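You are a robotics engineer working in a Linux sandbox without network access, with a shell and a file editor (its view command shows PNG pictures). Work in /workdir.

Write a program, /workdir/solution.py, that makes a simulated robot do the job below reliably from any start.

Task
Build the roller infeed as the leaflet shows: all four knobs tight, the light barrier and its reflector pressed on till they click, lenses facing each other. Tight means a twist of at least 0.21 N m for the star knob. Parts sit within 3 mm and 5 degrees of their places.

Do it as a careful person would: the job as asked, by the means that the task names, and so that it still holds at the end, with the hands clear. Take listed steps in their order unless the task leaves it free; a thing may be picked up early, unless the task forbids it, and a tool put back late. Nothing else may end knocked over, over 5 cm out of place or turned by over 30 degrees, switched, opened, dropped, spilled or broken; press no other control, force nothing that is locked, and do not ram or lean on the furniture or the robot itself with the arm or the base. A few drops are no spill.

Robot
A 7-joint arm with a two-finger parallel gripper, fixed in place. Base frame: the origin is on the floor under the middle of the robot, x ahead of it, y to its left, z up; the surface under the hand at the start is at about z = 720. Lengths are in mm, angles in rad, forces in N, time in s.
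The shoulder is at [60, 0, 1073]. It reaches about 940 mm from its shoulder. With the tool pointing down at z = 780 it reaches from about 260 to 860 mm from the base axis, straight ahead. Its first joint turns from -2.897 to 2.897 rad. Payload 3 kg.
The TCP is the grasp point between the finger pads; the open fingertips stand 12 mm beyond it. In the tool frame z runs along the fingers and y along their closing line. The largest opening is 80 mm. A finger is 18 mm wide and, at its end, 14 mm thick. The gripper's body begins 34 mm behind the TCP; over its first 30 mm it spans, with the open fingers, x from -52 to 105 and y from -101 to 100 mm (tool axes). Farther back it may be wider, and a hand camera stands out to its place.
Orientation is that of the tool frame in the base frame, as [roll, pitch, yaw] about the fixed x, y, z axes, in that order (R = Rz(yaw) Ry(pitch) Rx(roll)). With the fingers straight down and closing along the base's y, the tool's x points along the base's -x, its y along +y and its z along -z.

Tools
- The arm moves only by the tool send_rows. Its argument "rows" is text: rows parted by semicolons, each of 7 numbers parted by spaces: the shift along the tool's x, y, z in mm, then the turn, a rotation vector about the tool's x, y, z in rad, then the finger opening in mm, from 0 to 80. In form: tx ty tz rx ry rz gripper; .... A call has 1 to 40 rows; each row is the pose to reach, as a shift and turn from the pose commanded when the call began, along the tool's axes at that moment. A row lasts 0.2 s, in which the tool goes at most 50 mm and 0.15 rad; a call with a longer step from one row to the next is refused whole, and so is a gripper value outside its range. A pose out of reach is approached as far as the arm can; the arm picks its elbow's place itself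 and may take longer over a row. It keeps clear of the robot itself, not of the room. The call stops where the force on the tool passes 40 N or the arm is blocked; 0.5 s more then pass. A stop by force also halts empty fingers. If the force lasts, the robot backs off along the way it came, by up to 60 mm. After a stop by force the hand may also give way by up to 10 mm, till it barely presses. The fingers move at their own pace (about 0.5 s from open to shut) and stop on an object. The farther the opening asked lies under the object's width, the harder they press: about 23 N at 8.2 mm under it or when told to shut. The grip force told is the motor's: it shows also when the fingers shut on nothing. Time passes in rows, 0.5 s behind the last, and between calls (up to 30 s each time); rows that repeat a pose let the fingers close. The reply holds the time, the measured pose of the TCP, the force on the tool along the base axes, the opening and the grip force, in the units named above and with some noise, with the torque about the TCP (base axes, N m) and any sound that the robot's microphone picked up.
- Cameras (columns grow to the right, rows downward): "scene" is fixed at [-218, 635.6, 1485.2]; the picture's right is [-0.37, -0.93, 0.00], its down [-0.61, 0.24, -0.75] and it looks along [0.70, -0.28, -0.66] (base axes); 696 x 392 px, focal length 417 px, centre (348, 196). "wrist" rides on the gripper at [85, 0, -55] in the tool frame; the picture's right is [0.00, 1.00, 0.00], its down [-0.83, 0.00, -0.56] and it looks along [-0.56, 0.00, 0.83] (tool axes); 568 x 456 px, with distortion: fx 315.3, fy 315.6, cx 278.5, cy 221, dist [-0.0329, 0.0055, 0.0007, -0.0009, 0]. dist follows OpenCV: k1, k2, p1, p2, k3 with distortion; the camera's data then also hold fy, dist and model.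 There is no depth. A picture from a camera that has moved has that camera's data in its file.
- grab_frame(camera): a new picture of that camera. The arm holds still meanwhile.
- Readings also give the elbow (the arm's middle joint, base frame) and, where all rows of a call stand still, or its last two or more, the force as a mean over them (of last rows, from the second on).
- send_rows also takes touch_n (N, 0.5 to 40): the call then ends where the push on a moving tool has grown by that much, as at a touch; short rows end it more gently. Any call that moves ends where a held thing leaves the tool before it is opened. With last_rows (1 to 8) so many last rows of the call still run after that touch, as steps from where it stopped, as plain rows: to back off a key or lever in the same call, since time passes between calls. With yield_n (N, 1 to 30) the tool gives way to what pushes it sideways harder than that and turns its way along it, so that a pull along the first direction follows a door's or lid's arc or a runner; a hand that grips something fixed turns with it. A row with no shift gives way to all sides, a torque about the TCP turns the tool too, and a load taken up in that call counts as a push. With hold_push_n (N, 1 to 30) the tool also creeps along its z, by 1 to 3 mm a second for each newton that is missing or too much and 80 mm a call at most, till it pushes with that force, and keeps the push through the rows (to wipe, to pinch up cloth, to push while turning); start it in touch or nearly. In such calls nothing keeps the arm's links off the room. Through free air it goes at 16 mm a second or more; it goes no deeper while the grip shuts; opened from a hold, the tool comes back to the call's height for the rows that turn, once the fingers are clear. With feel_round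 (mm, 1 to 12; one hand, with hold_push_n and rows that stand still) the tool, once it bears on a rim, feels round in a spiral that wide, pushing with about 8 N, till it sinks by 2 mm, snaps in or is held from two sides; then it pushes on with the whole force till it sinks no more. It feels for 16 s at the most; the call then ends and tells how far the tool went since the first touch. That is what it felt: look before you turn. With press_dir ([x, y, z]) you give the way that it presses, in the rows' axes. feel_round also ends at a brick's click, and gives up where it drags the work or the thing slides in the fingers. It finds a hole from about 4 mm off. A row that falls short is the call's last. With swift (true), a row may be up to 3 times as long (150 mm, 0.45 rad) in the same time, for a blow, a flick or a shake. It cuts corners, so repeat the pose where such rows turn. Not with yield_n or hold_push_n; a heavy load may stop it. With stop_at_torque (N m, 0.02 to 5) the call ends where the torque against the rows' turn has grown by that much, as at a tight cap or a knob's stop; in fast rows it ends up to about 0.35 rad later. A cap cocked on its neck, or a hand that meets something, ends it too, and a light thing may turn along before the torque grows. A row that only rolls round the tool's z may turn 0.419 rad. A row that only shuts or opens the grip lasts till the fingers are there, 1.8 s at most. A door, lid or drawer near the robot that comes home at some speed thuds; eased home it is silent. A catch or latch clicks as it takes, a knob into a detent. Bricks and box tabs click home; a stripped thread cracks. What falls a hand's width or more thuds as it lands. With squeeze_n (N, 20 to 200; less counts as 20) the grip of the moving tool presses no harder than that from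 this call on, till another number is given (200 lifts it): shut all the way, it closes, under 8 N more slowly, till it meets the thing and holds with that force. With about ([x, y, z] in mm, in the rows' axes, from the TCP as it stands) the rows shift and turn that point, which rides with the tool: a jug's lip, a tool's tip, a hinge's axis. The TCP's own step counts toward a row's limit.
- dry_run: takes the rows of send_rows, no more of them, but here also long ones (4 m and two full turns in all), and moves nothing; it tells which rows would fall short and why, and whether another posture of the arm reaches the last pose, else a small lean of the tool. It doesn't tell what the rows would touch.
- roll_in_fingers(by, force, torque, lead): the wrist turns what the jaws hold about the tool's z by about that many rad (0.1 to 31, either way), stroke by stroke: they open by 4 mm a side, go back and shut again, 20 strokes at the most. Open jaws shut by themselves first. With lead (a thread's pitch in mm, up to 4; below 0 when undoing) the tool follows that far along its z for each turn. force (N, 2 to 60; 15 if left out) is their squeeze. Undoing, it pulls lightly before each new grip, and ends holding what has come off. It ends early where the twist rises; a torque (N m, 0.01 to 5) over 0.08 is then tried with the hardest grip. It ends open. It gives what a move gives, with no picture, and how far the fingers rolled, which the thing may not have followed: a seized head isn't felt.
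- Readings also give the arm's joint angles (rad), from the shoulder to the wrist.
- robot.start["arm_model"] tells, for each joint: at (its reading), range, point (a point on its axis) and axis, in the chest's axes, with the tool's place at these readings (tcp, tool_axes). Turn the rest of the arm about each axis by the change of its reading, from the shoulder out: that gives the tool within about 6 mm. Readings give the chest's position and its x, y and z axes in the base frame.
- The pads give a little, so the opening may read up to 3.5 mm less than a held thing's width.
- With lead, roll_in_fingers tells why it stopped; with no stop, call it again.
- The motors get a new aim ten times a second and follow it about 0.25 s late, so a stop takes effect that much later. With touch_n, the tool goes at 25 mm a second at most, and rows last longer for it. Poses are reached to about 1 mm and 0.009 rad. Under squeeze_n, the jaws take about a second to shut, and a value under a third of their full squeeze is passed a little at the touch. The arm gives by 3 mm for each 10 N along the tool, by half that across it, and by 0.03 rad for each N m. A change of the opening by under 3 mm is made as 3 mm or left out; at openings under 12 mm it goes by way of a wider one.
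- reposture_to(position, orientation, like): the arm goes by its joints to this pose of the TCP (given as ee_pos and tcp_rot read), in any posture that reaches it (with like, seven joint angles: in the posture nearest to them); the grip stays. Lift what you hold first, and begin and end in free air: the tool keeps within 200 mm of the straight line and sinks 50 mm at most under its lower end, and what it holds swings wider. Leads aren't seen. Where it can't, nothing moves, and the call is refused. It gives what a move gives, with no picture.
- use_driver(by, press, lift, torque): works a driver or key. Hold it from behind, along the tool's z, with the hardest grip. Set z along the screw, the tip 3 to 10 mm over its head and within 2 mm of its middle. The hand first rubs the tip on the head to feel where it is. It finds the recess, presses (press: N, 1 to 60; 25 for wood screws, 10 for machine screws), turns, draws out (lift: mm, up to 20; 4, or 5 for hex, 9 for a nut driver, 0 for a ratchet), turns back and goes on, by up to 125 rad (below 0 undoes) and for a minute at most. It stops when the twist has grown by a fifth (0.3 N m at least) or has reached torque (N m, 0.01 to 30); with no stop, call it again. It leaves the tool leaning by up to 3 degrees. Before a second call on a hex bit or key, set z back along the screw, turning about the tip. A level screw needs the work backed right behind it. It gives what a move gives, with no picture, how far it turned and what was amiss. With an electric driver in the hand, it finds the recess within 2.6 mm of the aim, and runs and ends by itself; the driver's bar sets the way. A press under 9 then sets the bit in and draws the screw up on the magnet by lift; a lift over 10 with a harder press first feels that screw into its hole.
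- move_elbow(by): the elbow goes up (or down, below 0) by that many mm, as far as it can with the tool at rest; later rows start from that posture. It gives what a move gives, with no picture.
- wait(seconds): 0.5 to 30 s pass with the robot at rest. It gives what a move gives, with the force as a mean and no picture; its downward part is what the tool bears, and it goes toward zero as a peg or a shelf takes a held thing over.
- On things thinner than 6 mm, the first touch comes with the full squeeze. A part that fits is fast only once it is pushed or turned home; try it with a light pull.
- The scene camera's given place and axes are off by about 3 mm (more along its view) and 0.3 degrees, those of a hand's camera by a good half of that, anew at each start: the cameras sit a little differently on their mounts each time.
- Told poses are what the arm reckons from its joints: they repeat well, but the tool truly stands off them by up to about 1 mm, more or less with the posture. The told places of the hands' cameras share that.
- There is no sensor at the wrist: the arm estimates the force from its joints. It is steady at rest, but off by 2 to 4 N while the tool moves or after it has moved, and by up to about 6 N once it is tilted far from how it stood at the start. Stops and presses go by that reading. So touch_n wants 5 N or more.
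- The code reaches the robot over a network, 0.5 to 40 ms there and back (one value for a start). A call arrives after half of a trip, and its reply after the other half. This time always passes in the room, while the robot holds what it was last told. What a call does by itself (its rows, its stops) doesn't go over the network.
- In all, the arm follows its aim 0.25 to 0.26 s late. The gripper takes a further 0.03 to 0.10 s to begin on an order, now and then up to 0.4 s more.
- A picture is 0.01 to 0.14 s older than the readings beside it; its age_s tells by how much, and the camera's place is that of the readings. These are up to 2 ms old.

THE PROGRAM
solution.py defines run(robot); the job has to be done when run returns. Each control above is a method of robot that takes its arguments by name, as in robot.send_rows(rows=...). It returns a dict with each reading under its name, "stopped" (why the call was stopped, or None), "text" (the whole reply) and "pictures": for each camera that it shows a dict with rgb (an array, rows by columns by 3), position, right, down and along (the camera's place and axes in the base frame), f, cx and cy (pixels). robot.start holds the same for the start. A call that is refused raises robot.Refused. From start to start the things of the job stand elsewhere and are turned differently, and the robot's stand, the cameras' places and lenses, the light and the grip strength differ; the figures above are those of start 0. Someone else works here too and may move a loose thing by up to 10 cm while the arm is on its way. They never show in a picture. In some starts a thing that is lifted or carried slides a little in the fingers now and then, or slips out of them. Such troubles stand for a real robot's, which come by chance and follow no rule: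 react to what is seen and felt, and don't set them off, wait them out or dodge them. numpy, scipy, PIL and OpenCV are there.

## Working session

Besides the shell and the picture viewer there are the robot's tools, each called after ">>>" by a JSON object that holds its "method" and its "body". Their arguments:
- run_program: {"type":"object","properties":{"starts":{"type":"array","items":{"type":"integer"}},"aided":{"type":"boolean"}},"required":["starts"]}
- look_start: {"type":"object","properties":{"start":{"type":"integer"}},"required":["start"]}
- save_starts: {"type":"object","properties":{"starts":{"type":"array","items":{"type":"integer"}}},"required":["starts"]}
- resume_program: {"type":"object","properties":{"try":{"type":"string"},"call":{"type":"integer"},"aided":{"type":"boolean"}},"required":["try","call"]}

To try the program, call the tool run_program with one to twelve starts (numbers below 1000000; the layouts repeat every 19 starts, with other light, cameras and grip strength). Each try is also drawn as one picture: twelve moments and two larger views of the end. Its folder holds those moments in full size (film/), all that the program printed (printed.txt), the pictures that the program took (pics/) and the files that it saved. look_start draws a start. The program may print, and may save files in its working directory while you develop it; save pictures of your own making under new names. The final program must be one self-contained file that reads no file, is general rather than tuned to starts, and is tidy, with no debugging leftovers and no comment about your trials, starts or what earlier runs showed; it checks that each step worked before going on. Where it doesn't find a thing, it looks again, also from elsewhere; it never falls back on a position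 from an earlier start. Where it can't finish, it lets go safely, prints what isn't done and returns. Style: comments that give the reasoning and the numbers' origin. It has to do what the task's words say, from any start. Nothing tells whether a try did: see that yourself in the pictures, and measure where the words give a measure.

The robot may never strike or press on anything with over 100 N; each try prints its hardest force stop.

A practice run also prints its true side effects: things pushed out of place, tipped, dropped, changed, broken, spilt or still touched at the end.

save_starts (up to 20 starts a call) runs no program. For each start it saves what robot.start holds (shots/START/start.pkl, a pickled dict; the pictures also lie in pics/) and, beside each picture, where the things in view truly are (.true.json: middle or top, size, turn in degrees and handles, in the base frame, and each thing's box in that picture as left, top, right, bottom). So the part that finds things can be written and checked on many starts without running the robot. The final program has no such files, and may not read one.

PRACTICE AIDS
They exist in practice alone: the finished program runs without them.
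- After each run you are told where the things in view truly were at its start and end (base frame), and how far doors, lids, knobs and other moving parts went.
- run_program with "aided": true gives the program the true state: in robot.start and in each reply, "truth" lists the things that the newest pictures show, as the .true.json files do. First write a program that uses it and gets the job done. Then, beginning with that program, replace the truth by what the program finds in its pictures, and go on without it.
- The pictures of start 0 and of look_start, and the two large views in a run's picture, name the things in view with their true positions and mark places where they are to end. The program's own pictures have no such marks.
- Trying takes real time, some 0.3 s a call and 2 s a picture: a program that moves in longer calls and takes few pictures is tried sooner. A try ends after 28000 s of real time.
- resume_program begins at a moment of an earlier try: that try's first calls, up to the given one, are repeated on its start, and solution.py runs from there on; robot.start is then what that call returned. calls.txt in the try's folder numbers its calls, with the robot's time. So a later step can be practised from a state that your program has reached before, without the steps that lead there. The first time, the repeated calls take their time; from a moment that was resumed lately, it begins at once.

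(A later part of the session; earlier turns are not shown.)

```bash
cd /workdir && cat src/30_vision.py && cat dev/explib.py dev/lib.py dev/mont.py dev/geo.py
```

```text
# ---------------------------------------------------------------------------
# Pictures: projection, colours, and fitting a shape's edges.
# ---------------------------------------------------------------------------

class View:
    """One picture, its camera's pose and lens, and the hand's state when it was taken."""

    def __init__(self, picture, camera=None, tool=None, blinds=()):
        self.rgb = np.asarray(picture["rgb"])[..., :3].astype(np.float32)
        self.size = np.array(self.rgb.shape[1::-1])
        self.focal = np.array([picture["f"], picture.get("fy", picture["f"])])
        self.centre = np.array([picture["cx"], picture["cy"]])
        self.dist = np.asarray(picture.get("dist", np.zeros(5)), float)
        self.camera = told_camera(picture) if camera is None else camera
        self.tool = tool
        self.blinds = list(blinds)  # (shape, pose) of what rides in front of the lens
        red, green, blue = self.rgb.transpose(2, 0, 1)
        # Brightness and two colour differences: linear in the pixels, so blur doesn't move an edge.
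        self.tones = np.dstack([(red + green + blue) / 3, red - blue, green - (red + blue) / 2])
        self.shades = {}

    @property
    def eye(self):
        return self.camera[:3, 3]

    def lens(self, local):
        """Pixels of points given in the camera's axes (OpenCV's distortion model)."""
        x, y = np.moveaxis(local[..., :2] / np.maximum(local[..., 2:], 1e-3), -1, 0).clip(-2, 2)
        k1, k2, p1, p2, k3 = self.dist
        r2 = x * x + y * y
        gain = 1 + r2 * (k1 + r2 * (k2 + r2 * k3))
        bent = np.stack([x * gain + 2 * p1 * x * y + p2 * (r2 + 2 * x * x),
                         y * gain + 2 * p2 * x * y + p1 * (r2 + 2 * y * y)], -1)
        return bent * self.focal + self.centre

    def project(self, points):
        return self.lens(apply(inverse(self.camera), points))

    def within(self, pixels, margin=3):
        return ((pixels >= margin) & (pixels <= self.size - 1 - margin)).all(-1)

    def hidden(self, points, others=()):
        hit = np.zeros(len(points), bool)
        for shape, T in [*self.blinds, *others]:
            back = inverse(T)
            hit |= shape.hides(apply(back, points), apply(back, self.eye))
        return hit

    def outline(self, shape, T):
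        """The mask that a shape at that pose would fill."""
        mask = np.zeros(self.rgb.shape[:2], np.uint8)
        for prism in shape.solids:
            for face in prism.faces():
                pixels = np.round(self.project(apply(T, face)) * 8).astype(np.int32)
                cv2.fillPoly(mask, [pixels], 1, shift=3)
        return mask


def told_camera(picture):
    axes = np.c_[picture["right"], picture["down"], picture["along"]]
    return pose(picture["position"], Rotation.from_matrix(axes).as_matrix())


def sample(image, pixels):
    """Bilinear values of an image at an array of pixel positions."""
    grid = np.asarray(pixels, np.float32)
    flat = grid.reshape(-1, 2)
    rows = np.resize(flat, (-(-len(flat) // 512), 512, 2))  # remap limits a row's length
    values = cv2.remap(image, rows[..., 0], rows[..., 1], cv2.INTER_LINEAR,
                       borderMode=cv2.BORDER_REPLICATE)
    return values.reshape(-1, *image.shape[2:])[:len(flat)].reshape(*grid.shape[:-1], *image.shape[2:])


def edge_matches(view, shape, T, reach, others=(), by_colour=False):
    """Searches across each visible edge of the shape for that edge in the picture.

    Returns the shape's points, the pixels found for them, the edges' normals in the picture,
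    and how many points were tried.
    """
    eye = apply(inverse(T), view.eye)
    mm_per_pixel = max(np.linalg.norm(eye - shape.middle), 60) / view.focal[0]
    points, run, out = shape.edge_points(eye, 4 * mm_per_pixel)
    world = apply(T, points)
    pixels = view.project(world)
    keep = view.within(pixels, reach + 3)
    keep[keep] = ~view.hidden(apply(T, points + 0.6 * out)[keep], others)
    points, run, out, pixels = points[keep], run[keep], out[keep], pixels[keep]
    if not len(points):
        return points, pixels, pixels, 0
    along = unit(view.project(apply(T, points + 0.1 * run)) - pixels)
    normal = along[:, ::-1] * [1, -1]
    outward = ((view.project(apply(T, points + 0.1 * out)) - pixels) * normal).sum(1)
    normal *= np.where(outward < 0, -1, 1)[:, None]
    steps = np.arange(-reach - 3, reach + 3.01, 0.5)
    grid = (pixels[:, None, None] + steps[None, :, None, None] * normal[:, None, None]
            + np.array([-1.0, 0, 1])[None, None, :, None] * along[:, None, None])
    if by_colour:
        # Only the outer outline counts: there the part's colour ends.
        rim = sample(view.outline(shape, T).astype(np.float32), pixels + 2.5 * normal) < 0.3
        total = np.cumsum(sample(view.shade(shape.colour), grid).mean(2), axis=1)
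        strength = (2 * total[:, 5:-7] - total[:, :-12] - total[:, 10:-2]) / 5 * rim[:, None]
        least, tried = 0.3, int(rim.sum())
    else:
        profile = sample(view.tones, grid).mean(2)
        strength = np.linalg.norm(profile[:, 8:-4] - profile[:, 4:-8], axis=2)
        least, tried = 6.0, len(points)  # grain leaves about 2 grey levels here
    steps = steps[6:-6]
    peak = np.zeros(strength.shape, bool)
    peak[:, 1:-1] = (strength[:, 1:-1] >= strength[:, :-2]) & (strength[:, 1:-1] > strength[:, 2:])
    best = (strength * peak * np.exp(-0.5 * (steps / reach) ** 2)).argmax(1).clip(1, len(steps) - 2)
    row = np.arange(len(best))
    before, top, after = (strength[row, best + k] for k in (-1, 0, 1))
    offset = steps[best] + 0.25 * (after - before) / np.maximum(2 * top - before - after, 1e-6)
    good = peak[row, best] & (top > least)
    return points[good], (pixels + offset[:, None] * normal)[good], normal[good], tried


def settle(residuals, start, spread, scale):
    """Robust Gauss-Newton: least pixel residuals, with each unknown held to 0 +- its spread.

    Errors along one edge go together, so a point counts as if it were good to only 1 px.
    Returns the unknowns and their covariance.
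    """
    x, spread = np.array(start, float), np.asarray(spread, float)
    probes = np.diag(np.minimum(spread, 1) * 1e-3)
    for _ in range(4):
        r = residuals(x)
        J = np.stack([(residuals(x + h) - r) / h.sum() for h in probes], 1)
        weight = 1 / (1 + (r / scale) ** 2) ** 2
        normal = J.T @ (J * weight[:, None]) + np.diag(spread ** -2)
        x -= np.linalg.solve(normal, J.T @ (weight * r) + x / spread ** 2)
    return x, np.linalg.inv(normal)


def misses(view, T, matches):
    points, pixels, normal, _ = matches
    return ((view.project(apply(T, points)) - pixels) * normal).sum(1)


COARSE = ((16, True), (10, True), (5, True), (3, False), (2, False), (2, False))
FINE = ((6, False), (4, False), (3, False), (2, False), (2, False))


def fit(views, shape, T, spread, pivot=None, rounds=COARSE, others=()):
    """Fits a shape's pose to pictures, from the guess T.

    `spread` says how far the guess may be off (3 shifts, 3 turns) in the axes of `pivot`, by
    default the base's axes at the part's middle. Returns the pose, the share of the visible
    edge points that then lie on an edge of the picture, and their number.
    """
    pivot = shift(*apply(T, shape.middle)) if pivot is None else pivot
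    rest, x = inverse(pivot) @ T, np.zeros(6)

    def placed(x):
        return pivot @ nudge(x) @ rest

    for reach, by_colour in rounds:
        found = [edge_matches(v, shape, placed(x), reach, others, by_colour) for v in views]

        def residuals(x):
            return np.concatenate([misses(v, placed(x), m) for v, m in zip(views, found)])

        x, _ = settle(residuals, x, spread, 0.6 * reach)
    on_edge, tried = int((np.abs(residuals(x)) < 0.9).sum()), sum(m[3] for m in found)
    return placed(x), on_edge / max(tried, 1), on_edge


import numpy as np, cv2, pickle, time
from scipy.spatial.transform import Rotation as Rot
CAM_P=np.array([85.,0,-55]); CAM_R=np.array([[0,1,0],[-0.8275,0,-0.5615],[-0.5615,0,0.8275]]).T
def unit(v): v=np.asarray(v,float); return v/np.linalg.norm(v)
def Rz(a): return Rot.from_rotvec([0,0,a]).as_matrix()
def down(yaw,lean=0):
    # yaw: heading the camera looks toward; lean: fingers lean toward the heading
    return Rz(yaw)@Rot.from_rotvec([0,-lean,0]).as_matrix()@np.diag([-1.,1,-1])
class Arm:
    def __init__(s,robot):
        s.r=robot; s.last=robot.start; s.grip=80; s.shots=[]; s.upd(robot.start); s.cp,s.cR=s.p.copy(),s.R.copy()
    def log(s,*a): pass
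    def upd(s,o):
        s.last=o
        if 'ee_pos' in o:
            s.p=np.array(o['ee_pos'],float); s.R=Rot.from_euler('xyz',o['tcp_rot']).as_matrix()
        return o
    def move(s,p,R=None,grip=None,v=40,w=0.13,hold=1,**kw):
        p=np.asarray(p,float); R=s.R if R is None else R
        if grip is not None: s.grip=grip
        d=s.R.T@(p-s.p); rv=Rot.from_matrix(s.R.T@R).as_rotvec()
        n=int(max(1,np.ceil(max(np.linalg.norm(d)/v,np.linalg.norm(rv)/w))))
        n=min(n,40-hold)
        rows=[np.r_[d*k/n,rv*k/n,s.grip] for k in range(1,n+1)]
        rows+= [rows[-1]]*hold
        t=time.time()
        o=s.upd(s.r.send_rows(rows=';'.join(' '.join('%.4f'%x for x in r) for r in rows),**kw))
        s.log('move',n,'err',(s.p-p).round(1),np.round(Rot.from_matrix(R.T@s.R).as_rotvec(),3),'stop',o['stopped'],'F',o['force'],'T',o['ft_torque'],'gap',o['finger_gap'],o['grip_force'],'q',o['joint angles'],'pics',list(o.get('pictures',{})),'t %.1f'%(time.time()-t),o['clock'])
        return o
    def look(s,target,dist,yaw,lean):
        R=down(yaw,lean); along=R@CAM_R[:,2]
        s.move(np.asarray(target)-along*dist-R@CAM_P,R)
        return s.snap()
    def snap(s,cam='wrist'):
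        o=s.r.grab_frame(camera=cam); pic=dict(o['pictures'][cam]); pic['truth']=o.get('truth'); pic['p']=s.p; pic['R']=s.R; pic['cam']=cam
        s.shots.append(pic); return o
    def save(s): pickle.dump(s.shots,open('shots.pkl','wb'))
import glob,pickle,sys,json,os
sys.path.insert(0,'/workdir/dev')
from mont import mont
exec(compile(''.join(open(f).read() for f in sorted(glob.glob('/workdir/src/*.py'))),'all.py','exec'))
def draw(view,items,scale=2,others=(),matches=True,gamma=0.75,base=None):
    im=(255*(view.rgb[...,::-1]/255.)**gamma).astype(np.uint8)
    im=cv2.resize(im,None,fx=scale,fy=scale,interpolation=cv2.INTER_CUBIC)
    for shape,T in items:
        eye=apply(inverse(T),view.eye)
        P,run,out=shape.edge_points(eye,3*max(np.linalg.norm(eye-shape.middle),60)/view.focal[0])
        if len(P):
            W=apply(T,P); h=view.hidden(apply(T,P+0.6*out),others)
            for u in view.project(W[~h]):
                if np.abs(u).max()<3000: cv2.circle(im,tuple(int(x) for x in np.round(((u+.5)*scale-.5)*8)),6,(0,255,255),-1,cv2.LINE_AA,3)
    return im
import sys,cv2,numpy as np,pickle
def mont(ims,cols,out,scale=1.0,rot=False):
    ims=[cv2.rotate(i,cv2.ROTATE_180) if rot else i for i in ims]
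    ims=[cv2.resize(i,None,fx=scale,fy=scale,interpolation=cv2.INTER_CUBIC) for i in ims]
    h=max(i.shape[0] for i in ims); w=max(i.shape[1] for i in ims)
    ims=[cv2.copyMakeBorder(i,0,h-i.shape[0],0,w-i.shape[1],0) for i in ims]
    while len(ims)%cols: ims.append(np.zeros_like(ims[0]))
    cv2.imwrite(out,np.vstack([np.hstack(ims[j:j+cols]) for j in range(0,len(ims),cols)]))
if __name__=='__main__':
    S=pickle.load(open(sys.argv[1]+'/shots.pkl','rb'))
    idx=[int(x) for x in sys.argv[2].split(',')]
    mont([np.ascontiguousarray(S[i]['rgb'][...,::-1]) for i in idx],int(sys.argv[3]),sys.argv[5],float(sys.argv[4]),True)
import numpy as np, cv2, pickle
from scipy.spatial.transform import Rotation as Rot
def Rz(a): return Rot.from_rotvec([0,0,a]).as_matrix()
def proj(pic,P):
    P=np.asarray(P,float); d=P-pic['position']
    z=d@pic['along']; x=d@pic['right']/z; y=d@pic['down']/z
    if 'dist' in pic:
        k1,k2,p1,p2,k3=pic['dist']; r2=x*x+y*y; s=1+r2*(k1+r2*(k2+r2*k3))
        x,y=x*s+2*p1*x*y+p2*(r2+2*x*x), y*s+p1*(r2+2*y*y)+2*p2*x*y
    return np.stack([pic['f']*x+pic['cx'],pic.get('fy',pic['f'])*y+pic['cy']],-1)
def ortho(pic,o,ex,ey,xr,yr,s,grid=10):
    X,Y=np.meshgrid(np.arange(xr[0],xr[1],1/s),np.arange(yr[1],yr[0],-1/s))
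    uv=proj(pic,np.asarray(o)+X[...,None]*ex+Y[...,None]*ey).astype(np.float32)
    im=cv2.remap(np.ascontiguousarray(pic['rgb'][...,::-1]),uv[...,0],uv[...,1],cv2.INTER_CUBIC)
    if grid:
        ov=im.copy()
        for x in np.arange(np.ceil(xr[0]/grid)*grid,xr[1],grid):
            u=int(round((x-xr[0])*s)); cv2.line(ov,(u,0),(u,im.shape[0]),(0,255,255),1); cv2.putText(im,'%d'%x,(u+1,10),0,0.35,(255,255,255)); 
        for y in np.arange(np.ceil(yr[0]/grid)*grid,yr[1],grid):
            v=int(round((yr[1]-y)*s)); cv2.line(ov,(0,v),(im.shape[1],v),(0,255,255),1); cv2.putText(im,'%d'%y,(0,v-1),0,0.35,(255,255,255))
        im=cv2.addWeighted(im,0.78,ov,0.22,0)
    return im
```

View /workdir/start0/pics/000_scene.png

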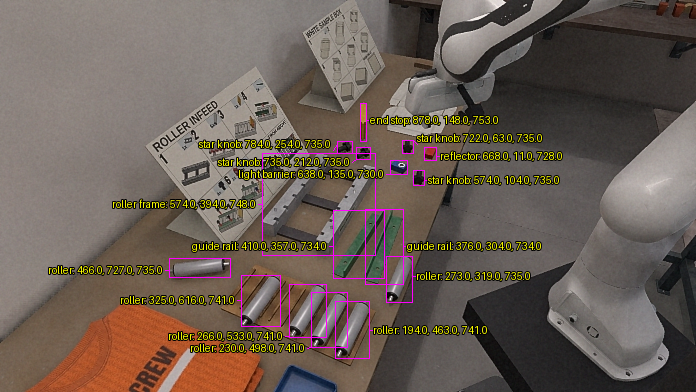

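View /workdir/start0/pics/000_wrist.png

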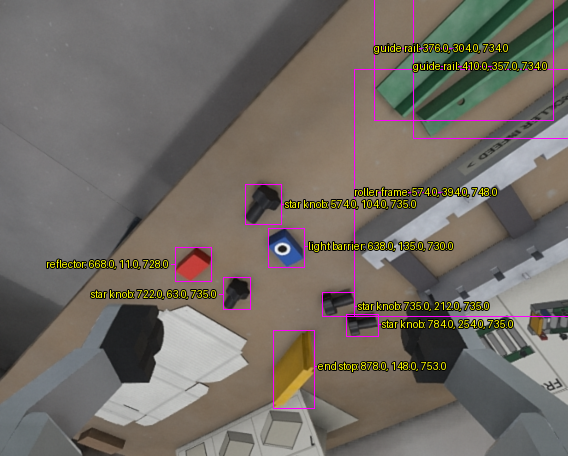

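```bash
cd /workdir && ls -lt v | head -40; cat dev/dims.py | head -80; cat dev/t3.py; ls runs; cat runs/004_start0/calls.txt | head -20
```

```text
total 11920
-rw-r--r-- 1 agent agent  999224 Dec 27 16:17 b.png
-rw-r--r-- 1 agent agent  821771 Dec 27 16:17 a.png
-rw-r--r-- 1 agent agent 2301947 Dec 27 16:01 s0.png
-rw-r--r-- 1 agent agent  483269 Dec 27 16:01 sheet18.png
-rw-r--r-- 1 agent agent 2521627 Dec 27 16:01 sheet12.png
-rw-r--r-- 1 agent agent 2497061 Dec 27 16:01 sheet6.png
-rw-r--r-- 1 agent agent 2572611 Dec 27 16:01 sheet0.png
from lib import *
from scipy.optimize import least_squares
np.set_printoptions(suppress=True,linewidth=200)
def fingers(gap):
    g=gap/2
    o=np.array([(g-1,13),(g+16,13),(g+16,-8),(g+28,-25),(g+28,-40),(g+8,-40),(g+8,-22),(g-1,-11)])
    return Shape('black',Prism(o,-11.5,11.5,'x'),Prism(o*[-1,1],-11.5,11.5,'x'))
MOUNT0=nudge(np.array([-1.05,1.73,0.08,-0.58e-3,-1.23e-3,-1.1e-3]))
def views(run,idx,mount=MOUNT0,gap=80):
    S=pickle.load(open(f'/workdir/runs/{run}/shots.pkl','rb'))
    return [View(S[k],camera=told_camera(S[k])@mount,tool=pose(S[k]['p'],S[k]['R']),blinds=[(fingers(gap),pose(S[k]['p'],S[k]['R']))]) for k in idx]
def dimfit(make,d,V,T,reaches=(8,6,4,3,2,2),spread=(3,3,1,.05,.05,.05),dspread=1.5,others=()):
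    d0=np.array(d,float); n=len(d0); x=np.zeros(n+6+3*len(V)); piv=shift(*apply(T,make(d0).middle)); rest=inverse(piv)@T
    def TT(x,i): return shift(*x[n+6+3*i:n+9+3*i])@piv@nudge(x[n:n+6])@rest
    for reach in reaches:
        sh=make(d0+x[:n]); M=[edge_matches(v,sh,TT(x,i),reach,others) for i,v in enumerate(V)]
        def param(P):
            a,b=sh.edges[0],sh.edges[1]; r=b-a
            t=np.clip(((P[:,None]-a)*r).sum(2)/(r*r).sum(1),0,1); k=np.linalg.norm(P[:,None]-a-t[...,None]*r,axis=2).argmin(1)
            return k,t[np.arange(len(P)),k]
        KT=[param(m[0]) for m in M]
        def res(x):
            s=make(d0+x[:n]); a,b=s.edges[:2]
            return np.concatenate([misses(v,TT(x,i),(a[k]+(b-a)[k]*t[:,None],)+m[1:]) for i,(v,m,(k,t)) in enumerate(zip(V,M,KT))])
        x,C=settle(res,x,np.r_[np.ones(n)*dspread,spread,np.ones(3*len(V))*0.15],0.5*reach)
    r=res(x); print('dims',(d0+x[:n]).round(2),'sd',np.sqrt(np.diag(C))[:n].round(2),'pose',x[n:n+6].round(3),'med %.2f'%np.median(np.abs(r)),len(r),sum(m[3] for m in M))
    return make(d0+x[:n]),[TT(x,i) for i in range(len(V))]
def crops(V,sh,Ts,half=70,scale=3):
    out=[]
    for v,T in zip(V,Ts):
        u=(v.project(apply(T,sh.middle))).astype(int); im=cv2.copyMakeBorder(draw(v,[(sh,T)],scale),*[half*scale*2]*4,0)
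        out.append(im[(u[1]+half)*scale:(u[1]+3*half)*scale,(u[0]+half)*scale:(u[0]+3*half)*scale])
    return out
exec(open('t1.py').read().split("d=np.array([-133")[0])
sh=frame(np.array([-133.04,47,9.52,67.57,141.03,7.39,58.11,89.74,154.83]))
NOM=pose([85,0,-54.5],Rotation.from_matrix(np.array([[0,1,0],[-0.8271,0,-0.5621],[-0.5621,0,0.8271]]).T).as_matrix())
np.set_printoptions(suppress=True,linewidth=200)
for st in (0,1,8,10):
  S=pickle.load(open(f'/workdir/runs/006_start{st}/shots.pkl','rb'))
  fr=S[0]['frame']; T0=shift(*fr['centre'][:2],720)@turn(Z*np.radians(fr['yaw']))
  for mode in ('cam','tcp'):
    tools=[pose(s['p'],s['R']) for s in S]
    cams=[told_camera(s) if mode=='cam' else t@NOM for s,t in zip(S,tools)]
    V=[View(s,tool=t,blinds=[(fingers(80),t)]) for s,t in zip(S,tools)]
    def setc(x):
        for v,c in zip(V,cams): v.camera=c@nudge(x[6:])
        return T0@nudge(x[:6])
    x=np.zeros(12)
    for reach in (10,6,4,2,2):
        T=setc(x); M=[edge_matches(v,sh,T,reach) for v in V]
        def res(x):
            T=setc(x); return np.concatenate([misses(v,T,m) for v,m in zip(V,M)])
        x,C=settle(res,x,[5,5,2,.003,.003,.02,3,3,3,.005,.005,.005],0.6*reach)
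    r=res(x); T=setc(x)
    print(st,mode,(x*np.tile([1,1,1,1e3,1e3,1e3],2)).round(2),'med %.3f rms %.3f'%(np.median(np.abs(r)),r.std()))
    E=[]
    for v in V:
        Tv,q,n=fit([v],sh,T,[1,1,1,.001,.001,.003],rounds=FINE[2:],pivot=T@shift(*apply(inverse(T),v.tool[:3,3])[:2],45))
        P=apply(inverse(T),v.tool[:3,3]); P[2]=45
        E.append(np.r_[apply(inverse(T)@Tv,P)-P,turn_of(inverse(T)@Tv)*1000])
    E=np.array(E); print('   per view sd',E.std(0).round(2),'max',np.abs(E).max(0).round(2))
    if st==0 and mode=='cam': print(E.round(2))
002_start14
003_start0
004_start0
005_start0
006_start0
006_start1
006_start10
006_start8
007_start0
008_start0
1 1.1 s send_rows
2 5.5 s send_rows
3 6.6 s send_rows
4 6.6 s grab_frame
5 7.7 s send_rows
6 11.0 s send_rows
7 12.1 s send_rows
8 12.1 s grab_frame
9 13.3 s send_rows
10 16.0 s send_rows
11 17.1 s send_rows
12 17.1 s grab_frame
13 18.2 s send_rows
14 21.6 s send_rows
15 22.7 s send_rows
16 22.7 s grab_frame
17 23.8 s send_rows
18 25.3 s send_rows
19 26.4 s send_rows
20 26.4 s grab_frame
```

```bash
cd /workdir && cat dev/t1.py | head -30; cat dev/t4.py | head -50; cat dev/t5.py | head -50; python - <<'E'
import pickle
for r in ('003_start0','004_start0','006_start0'):
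    S=pickle.load(open(f'runs/{r}/shots.pkl','rb')); print(r,len(S),[ (s['cam'],s['p'].round()) for s in S])
E
```

```text
from lib import *
from scipy.optimize import least_squares
S=pickle.load(open('/workdir/runs/003_start0/shots.pkl','rb'))
def frame(d):
    x0,pitch,w,dep,gx,gw,yi,yo,L=d
    notch=[(x0+k*pitch,w) for k in range(6)]+[(gx,gw)]
    o=[(L,yi),(L,yo),(-L,yo),(-L,yi)]
    for x,ww in notch: o+=[(x-ww/2,yi),(x-ww/2,dep),(x+ww/2,dep),(x+ww/2,yi)]
    o=np.array(o)
    return Shape('metal',Prism(o,33,45,edges='hi'),Prism(o*[1,-1],33,45,edges='hi'))
def fingers(gap):
    g=gap/2
    o=np.array([(g-1,13),(g+16,13),(g+16,-8),(g+28,-25),(g+28,-40),(g+8,-40),(g+8,-22),(g-1,-11)])
    return Shape('black',Prism(o,-11.5,11.5,'x'),Prism(o*[-1,1],-11.5,11.5,'x'))
d=np.array([-133,47,9.5,67.5,141,7.5,58,90,155.])
T0=shift(574,394,720)@turn(Z*np.radians(-45))
V=[View(S[k],tool=pose(S[k]['p'],S[k]['R']),blinds=[(fingers(80),pose(S[k]['p'],S[k]['R']))]) for k in (0,11,12,13,14,15,16,17,18,19)]
Ts=[]
sh=frame(d)
for v in V:
    T,q,n=fit([v],sh,T0@shift(-2,-2.3,0),[3,3,3,.01,.01,.01],rounds=FINE); Ts.append(T)
    print(six_of(inverse(T0)@T).round(4)*[1,1,1,1000,1000,1000],q,n)
mont([draw(V[k],[(sh,Ts[k])]) for k in (1,7)],1,'/workdir/v/a.png')
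# dims
for it in range(3):
    sh=frame(d); M=[edge_matches(v,sh,T,2) for v,T in zip(V,Ts)]
    # derivative of each sample with the dims: nearest edge and share
    def param(P):
        a,b=sh.edges[0],sh.edges[1]; r=b-a
        t=np.clip(((P[:,None]-a)*r).sum(2)/(r*r).sum(1),0,1); k=np.linalg.norm(P[:,None]-a-t[...,None]*r,axis=2).argmin(1)
from dims import *
def lying(c,yaw,h): return shift(*c)@turn(Z*np.radians(yaw))@turn(X*np.pi/2)@shift(0,0,-21)
out=[]
V=views('004_start0',range(8,12))
def star(a,b,c,n=40):
    t=np.arange(n)*2*np.pi/n; r=a+b*np.cos(5*t)+c*np.cos(10*t); return np.c_[-r*np.sin(t),r*np.cos(t)]
mk=lambda d:Shape('black',Prism(circle(d[0]),0,12,edges='lo side'),Prism(circle(d[6]),12,20,edges='side'),Prism(circle(d[7]),20,d[1],edges='side'),Prism(star(*d[3:6]),d[1],d[2]))
sh,Ts=dimfit(mk,[7.3,28,42,14.5,2,0,7.2,6.8],V,lying([574,104,734.5],-34-90,0),spread=(3,3,1,.1,.1,.1)); out+=crops(V,sh,Ts,55,4)
V=views('004_start0',range(12,15))
def mk(d):
    t,l,tt,ll,h=d
    return Shape('yellow',Prism([(t,l),(tt,l),(tt,ll),(-tt,ll),(-tt,l),(-t,l),(-t,-l),(-tt,-l),(-tt,-ll),(tt,-ll),(tt,-l),(t,-l)],0,h))
sh,Ts=dimfit(mk,[9,57,3,66.5,66],V,shift(878,148,720)@turn(Z*np.radians(66)),spread=(3,3,.3,.003,.003,.05)); out+=crops(V,sh,Ts,147,3)[:1]
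out[-1]=cv2.resize(out[-1],(440,440))
V=views('006_start0',[0,7,8,9,14,15,16])+views('003_start0',[17,18,19])
def mk(d):
    l,w,h,t,t2,hx,hy,hr,hx2=d
    return Shape('green',Prism([(-w,0),(w,0),(w,t),(-w+t2,t),(-w+t2,h),(-w,h)],-l,l,'x'),*[Prism(circle(hr,x,hy),0,t,edges='hi',solid=False) for x in (-hx,hx2)])
sh,Ts=dimfit(mk,[110,16,28,3,3,71,4,3.7,71],V,shift(410,357,720)@turn(Z*np.radians(-49)),spread=(3,3,.2,.003,.003,.05),reaches=(5,4,3,2,2)); big=[draw(V[k],[(sh,Ts[k])],3)[0:440,0:1700] for k in (9,)]
def mk(d):
    r,l,rc,lc,ra,la=d
    return Shape('metal',Prism(circle(r),-l,l,'y'),Prism(circle(rc),-lc,lc,'y'),Prism(circle(ra,facets=24),-la,la,'y'))
V=views('006_start0',[0,1,3,6,7,9,10,14,15])
sh,Ts=dimfit(mk,[15,54,14,56,4,66.5],V,shift(266,533,741)@turn(Z*np.radians(44)),spread=(2,2,.5,.003,.003,.03),reaches=(3,3,2,2)); 
out+=[c for c in crops(V,sh,Ts,73,3) if c.shape[:2]==(438,438)][:7]
mont(out,4,'/workdir/v/a.png'); mont(big,1,'/workdir/v/b.png')
from dims import *
V=views('006_start0',range(17))+views('003_start0',range(11,20))
T=shift(574,394,720)@turn(Z*np.radians(-45))@nudge(np.array([-0.68,-1.,0.63,-2.08e-3,0.08e-3,4.62e-3]))
def beams(L=154.83,yi=58.11,yo=89.74):
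    notch=[(-133+k*47,9.52) for k in range(6)]+[(141,7.39)]
    o=[(L,yi),(L,yo),(-L,yo),(-L,yi)]
    for x,ww in notch: o+=[(x-ww/2,yi),(x-ww/2,67.55),(x+ww/2,67.55),(x+ww/2,yi)]
    o=np.array(o)
    return [Prism(o,33,45,edges='hi'),Prism(o*[1,-1],33,45,edges='hi')]
B=Shape('metal',*beams())
for v in V:
    Tv,q,n=fit([v],B,T,[1,1,1,.001,.001,.002],rounds=FINE[2:]); v.camera=T@inverse(Tv)@v.camera
def mk(d):
    x0,x1,y,r,h,rt,ht, px,py,pw,pd,ph, qx,qy,qw,qd,qh=d
    P=[]
    for x in (x0,x1):
        for s in (-1,1): P+=[Prism(circle(r,x,s*y,20),45,45+h,edges='side'),Prism(circle(rt,x,s*y,20),45+h,45+ht,edges='hi')]
    P+=[box(px-pw,px+pw,-py-pd,-py+pd,45,45+ph,edges='hi side'),box(qx-qw,qx+qw,qy-qd,qy+qd,45,45+qh,edges='hi side')]
    return Shape('metal',*P)
sh,Ts=dimfit(mk,[-109.5,31.5,77.5,3,10,2.1,12, 119,77.5,4.5,4.5,10, 119,77.5,9,2.5,10],V,T,spread=(.01,.01,.01,1e-5,1e-5,1e-5),reaches=(3,3,2,2,2))
out=[]
for P,ks in (((31.5,-77,50),(1,5,11,23)),((119,-77,50),(4,5,11,22)),((119,77,50),(4,5,11,16))):
    for k in ks:
        v=V[k]; u=v.project(apply(T,P)).astype(int); im=cv2.copyMakeBorder(draw(v,[(sh,Ts[k])],6),*[600]*4,0)
        out.append(im[u[1]*6+420:u[1]*6+780,u[0]*6+420:u[0]*6+780])
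mont([o for o in out if o.shape[:2]==(360,360)],4,'/workdir/v/a.png')
# slot floors and cross bars
def mk(d):
    sd,gd,bh,b0,b1,b2,bw=d
    P=[box(x-4.7,x+4.7,*sorted((s*58,s*67.5)),44-sd,45-sd,edges='hi',solid=False) for x in -133+47*np.arange(6) for s in (-1,1)]
    P+=[box(141-3.7,141+3.7,*sorted((s*58,s*67.5)),44-gd,45-gd,edges='hi',solid=False) for s in (-1,1)]
    P+=[box(b-bw,b+bw,-58,58,0,bh,edges='hi') for b in (b0,b1,b2)]
    return Shape('metal',*P)
Bs=Shape('metal',*[Prism(p.xy,0,44.9) for p in beams()])
sh,Ts=dimfit(mk,[12,35,6,-135,0,135,15],V,T,spread=(.01,.01,.01,1e-5,1e-5,1e-5),reaches=(6,4,3,2,2),others=[(Bs,T)],dspread=3)
cv2.imwrite('/workdir/v/b.png',draw(V[11],[(sh,Ts[11])],2,others=[(Bs,T)]))
003_start0 20 [('wrist', array([ 551.,  372., 1003.])), ('scene', array([ 551.,  372., 1003.])), ('wrist', array([ 617.,  436., 1041.])), ('wrist', array([621., 638., 997.])), ('wrist', array([687., 570., 999.])), ('wrist', array([751., 507., 999.])), ('wrist', array([788., 469., 998.])), ('wrist', array([778., 400., 889.])), ('wrist', array([711., 467., 889.])), ('wrist', array([647., 531., 889.])), ('wrist', array([580., 598., 889.])), ('wrist', array([591., 410., 935.])), ('wrist', array([563., 524., 849.])), ('wrist', array([634., 454., 852.])), ('wrist', array([695., 390., 850.])), ('wrist', array([700., 383., 850.])), ('wrist', array([634., 256., 850.])), ('wrist', array([606., 285., 850.])), ('wrist', array([535., 356., 850.])), ('wrist', array([465., 427., 850.]))]
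004_start0 15 [('wrist', array([637., 134., 799.])), ('wrist', array([639., 134., 799.])), ('wrist', array([638., 136., 799.])), ('wrist', array([638., 136., 799.])), ('wrist', array([668.,  12., 797.])), ('wrist', array([668.,  12., 797.])), ('wrist', array([669.,  11., 797.])), ('wrist', array([668.,  10., 798.])), ('wrist', array([574., 104., 804.])), ('wrist', array([574., 103., 804.])), ('wrist', array([574., 105., 804.])), ('wrist', array([574., 104., 804.])), ('wrist', array([858., 127., 863.])), ('wrist', array([852., 159., 863.])), ('wrist', array([851., 161., 892.]))]
006_start0 17 [('wrist', array([559., 380., 999.])), ('wrist', array([575., 394., 892.])), ('wrist', array([575., 394., 892.])), ('wrist', array([502., 464., 819.])), ('wrist', array([645., 322., 820.])), ('wrist', array([616., 352., 820.])), ('wrist', array([546., 423., 820.])), ('wrist', array([574., 393., 919.])), ('wrist', array([560., 380., 900.])), ('wrist', array([574., 394., 920.])), ('wrist', array([531., 436., 820.])), ('wrist', array([603., 365., 820.])), ('wrist', array([574., 394., 850.])), ('wrist', array([574., 394., 850.])), ('wrist', array([559., 380., 850.])), ('wrist', array([504., 437., 830.])), ('wrist', array([616., 322., 829.]))]
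```

View /workdir/v/sheet0.png

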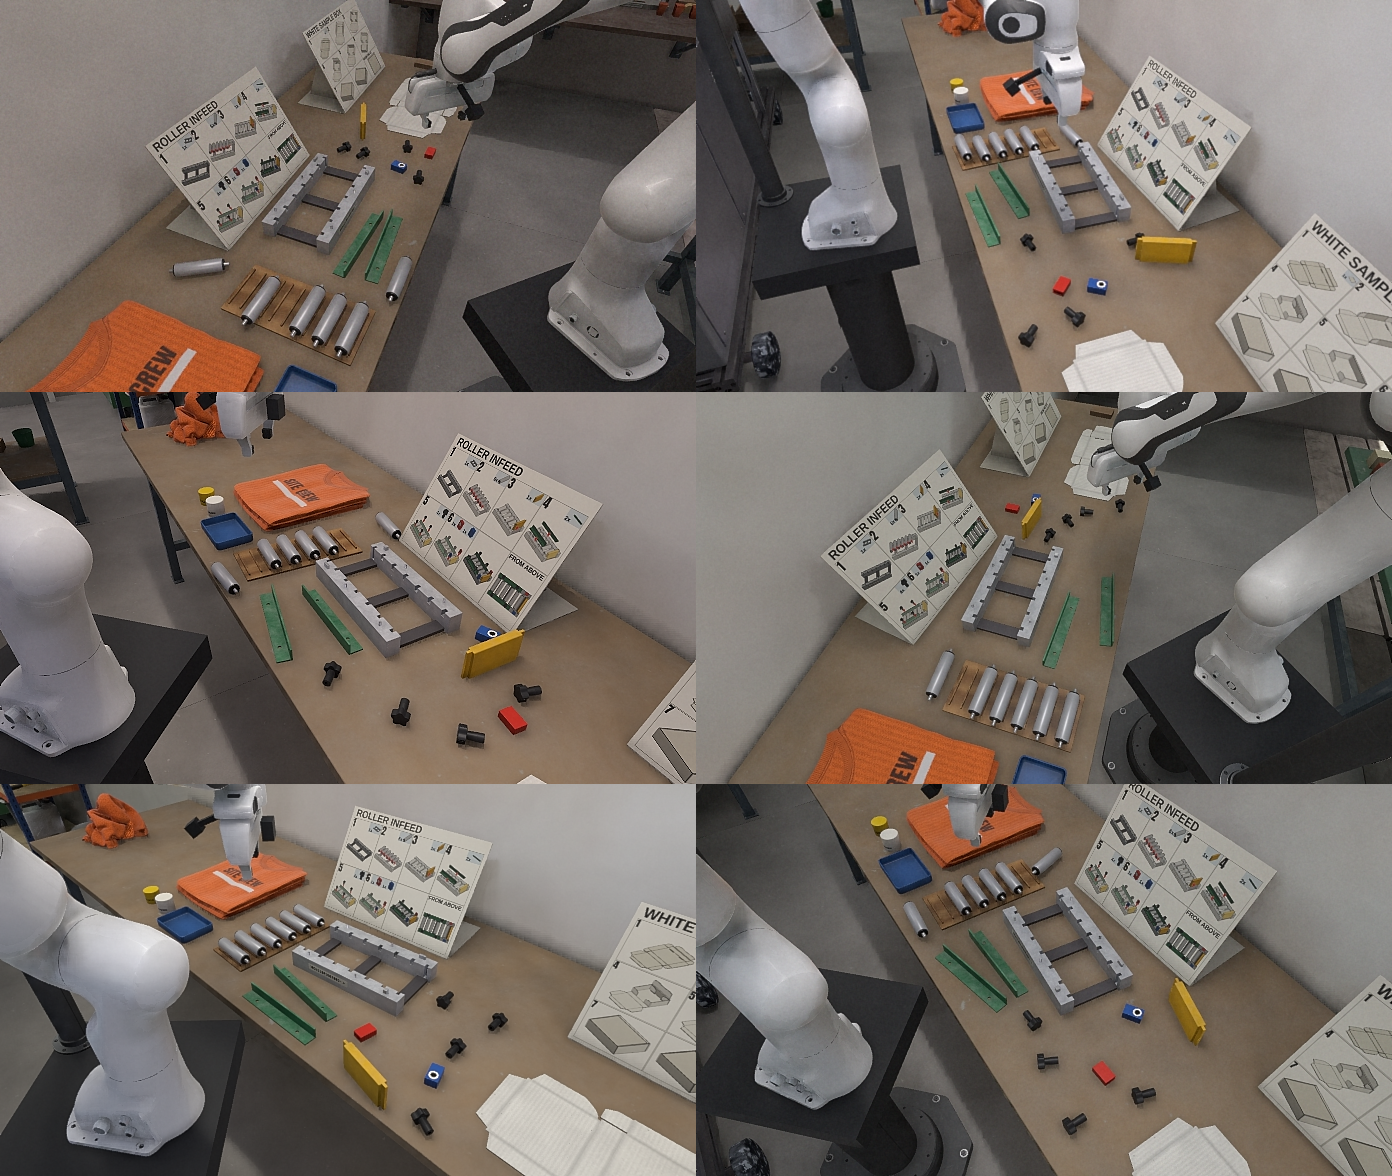

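```bash
cd /workdir && cat dev/e4.py; head -c 5000 runs/007_start0/printed.txt; echo; cat dev/e5.py; head -c 5000 runs/008_start0/printed.txt
```

```text
def run(robot):
    a=Arm(robot)
    T=robot.start['truth']
    fr=[t for t in T if t['name']=='roller frame']
    if not fr: T=a.snap('scene')['truth']; a.shots=[]
    fr=[t for t in T if t['name']=='roller frame'][0]
    c=np.array(fr['centre']); c[2]=720; y=np.radians(fr['yaw']); F=Rz(y)
    if F[:,1]@c<0: F=Rz(y+np.pi); y+=np.pi
    W=lambda x,yy,z: c+F@np.array([x,yy,z])
    h=y+np.pi/2
    def v(x,yy,z,dh,lean=0):
        R=down(h+dh,lean); a.move(W(x,yy,z),R); a.snap(); a.shots[-1]['q']=a.last['joint angles']; a.shots[-1]['frame']=fr
    v(0,-20,280,0,-0.3); v(0,0,170,0)
    a.upd(robot.wait(seconds=1)); a.snap();a.shots[-1]['q']=a.last['joint angles']; a.shots[-1]['frame']=fr
    v(-100,0,100,0); v(100,0,100,0); v(60,0,100,-1.57); v(-40,0,100,-1.57);v(0,0,200,-1.57); v(0,-20,180,0,0.4);v(0,0,200,1.57)
    v(-60,0,100,1.57); v(40,0,100,1.57); v(0,0,130,1.57,0.5); v(0,0,130,1.57,-0.5); v(0,-20,130,3.0); v(-80,-20,110,3.0); v(80,-20,110,3.0)
    a.save()
far [-1.1  0.2 -0.7] [ 3.  3. -0.] [-1.7, 0.8, 0.4]
zero [-1.2  0.2  0.1] [ 3.  3. -0.] [-1.3, 0.4, 0.6]
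zero [-1.2  0.2  0. ] [ 3.  3. -0.] [-1.3, 0.6, 0.4]
corr [ 0.3 -0.2  0.2] [ 3.  3. -0.] [-1.5, 0.3, 0.8]
corr [ 0.2 -0.1  0.1] [-2. -6. -0.] [-1.4, 1.4, 0.5]
corr [ 0.1  0.1 -0.6] [-4.  2. -0.] [-0.5, 0.2, 0.8]
corr [ 0.1 -0.1  0.4] [-4.  2. -0.] [-0.4, 1.2, 0.7]
down3 [0.1 0.  0.1] [-4.  2. -0.] [-1.0, 0.0, 1.0]
down3 [0.3 0.1 0.3] [-4.  2. -0.] [-2.0, 0.8, 0.6]
down3 [0.3 0.1 0.5] [-4.  2. -0.] [-1.9, -0.8, -0.1]
down3 [0.1 0.4 0.3] [-4.  2. -0.] [-1.8, 0.2, 0.4]
down3 [ 0.3  0.2 -0.1] [-4.  2. -0.] [-0.4, -0.9, 0.1]
corr [0.3 0.1 0. ] [ 5. -2. -0.] [-0.7, -0.1, 0.9]
corr [-1.2 -0.4  0.3] [ 5. -2. -0.] [-0.4, 0.0, 0.3]
down15 [-0.9 -0.7  0.9] [ 5. -2. -0.] [-1.4, 0.8, 1.1]
down15 [-0.7 -0.4  0.7] [ 5. -2. -0.] [-1.6, 0.7, 1.6]
x.3 [-1.  -0.3  0.7] [ 5. -2. -0.] [-1.5, 0.8, 1.5]
x.3 [-1.3 -0.3  0.7] [ 5. -2. -0.] [-1.5, 0.8, 1.5]
x.3 [-0.4 -0.8  0.7] [ 5. -2. -0.] [-1.6, 0.2, 1.0]
x.3 [-0.7 -0.8  0.7] [ 5. -2. -0.] [-1.4, 0.3, 0.9]
x-.3 [-0.4 -0.8  0.7] [ 5. -2. -0.] [-1.5, 0.2, 0.9]
x-.3 [-0.1 -0.8  0.7] [ 5. -2. -0.] [-1.7, 0.2, 1.0]
x-.3 [-0.9 -0.3  0.5] [ 5. -2. -0.] [-1.5, 0.4, -0.1]
x-.3 [-0.6 -0.3  0.5] [ 5. -2. -0.] [-1.4, 0.5, -0.1]
down15t [-0.5 -0.3  0.4] [ 5. -2. -0.] [-1.6, 1.3, 0.7]
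up15 [-0.6 -0.7  0.2] [ 5. -2. -0.] [-1.6, 1.3, 0.2]
far [0.5 0.4 0.6] [-7.  3.  0.] [0.1, 0.5, 0.2]
zero [0.6 0.4 0.4] [-7.  3.  2.] [0.1, 0.6, 0.1]
zero [0.6 0.4 0.5] [-7.  3.  2.] [0.2, 0.5, 0.0]
corr [ 0.  -0.6  0.6] [3. 0. 2.] [-1.0, 0.7, 1.1]
corr [-0.6  0.7 -0.4] [-0.  0.  2.] [-0.9, -0.8, 0.8]
corr [-0.2 -0.7  0.6] [ 3.  0. -7.] [-1.1, -0.1, 0.0]
corr [ 0.4  0.4 -0.5] [2. 1. 2.] [-0.3, -0.3, -0.1]
down3 [0.4 0.5 0.1] [3. 0. 2.] [-0.8, -0.9, 0.0]
down3 [ 0.7  0.3 -0.6] [2. 1. 2.] [-1.7, -0.1, 1.2]
down3 [ 0.5  0.4 -0.5] [2. 1. 2.] [-1.5, 0.0, 0.3]
down3 [ 0.4  0.5 -0.7] [2. 1. 2.] [-0.7, 0.8, 0.2]
down3 [ 0.5  0.5 -0.5] [3. 0. 2.] [-1.1, 1.5, -0.7]
corr [ 0.2 -0.5  0.6] [-8.  3.  2.] [-1.5, 0.2, -0.4]
corr [ 0.1 -0.5 -0.5] [ 1. -1.  2.] [-1.5, 0.1, -1.4]
down15 [-0.2  0.2 -0.4] [1. 2. 2.] [-1.3, 1.0, 0.5]
down15 [-0.2  0.3 -0.5] [1. 2. 2.] [-1.7, 1.7, 0.7]
x.3 [-0.5  0.3 -0.4] [3. 0. 2.] [-1.8, 1.6, 0.7]
x.3 [-0.8  0.3 -0.4] [1. 2. 2.] [-1.7, 1.7, 0.7]
x.3 [-0.1  0.2 -0.5] [1. 2. 2.] [-2.5, 1.3, 0.5]
x.3 [-0.4  0.2 -0.5] [1. 2. 2.] [-2.5, 1.3, 0.5]
x-.3 [-0.1  0.2 -0.5] [1. 2. 2.] [-2.6, 1.2, 0.4]
x-.3 [ 0.2  0.2 -0.5] [1. 2. 2.] [-2.5, 1.2, 0.5]
x-.3 [-0.6  0.6 -0.4] [-0.  0.  2.] [-1.4, 0.8, 0.8]
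x-.3 [-0.2  0.6 -0.4] [1. 2. 2.] [-1.3, 0.9, 0.7]
down15t [ 0.   0.6 -0.3] [1. 2. 2.] [-2.5, 1.0, 0.6]
up15 [-0.2  0.6 -0.7] [1. 2. 2.] [-1.3, -0.1, -0.2]

def run(robot):
    a=Arm(robot); L=[]
    def raw(d,w):
        r=np.r_[a.R.T@np.array(d,float),a.R.T@np.array(w,float),80]
        a.upd(robot.send_rows(rows=';'.join([' '.join('%.5f'%x for x in r)]*2)))
    p=np.array([574,394,900.]); R=down(0.8,0.0)
    a.move(p,R)
    for ax in range(6):
        c=0
        for s in [1]*16+[-1]*16:
            e=np.zeros(6); e[ax]=s*(0.25 if ax<3 else 0.002); c+=e[ax]
            raw(e[:3],e[3:]); L.append((ax,c,*(a.p-p),*Rot.from_matrix(a.R@R.T).as_rotvec(),*a.last['joint angles']))
    np.save('L.npy',np.array(L))
```

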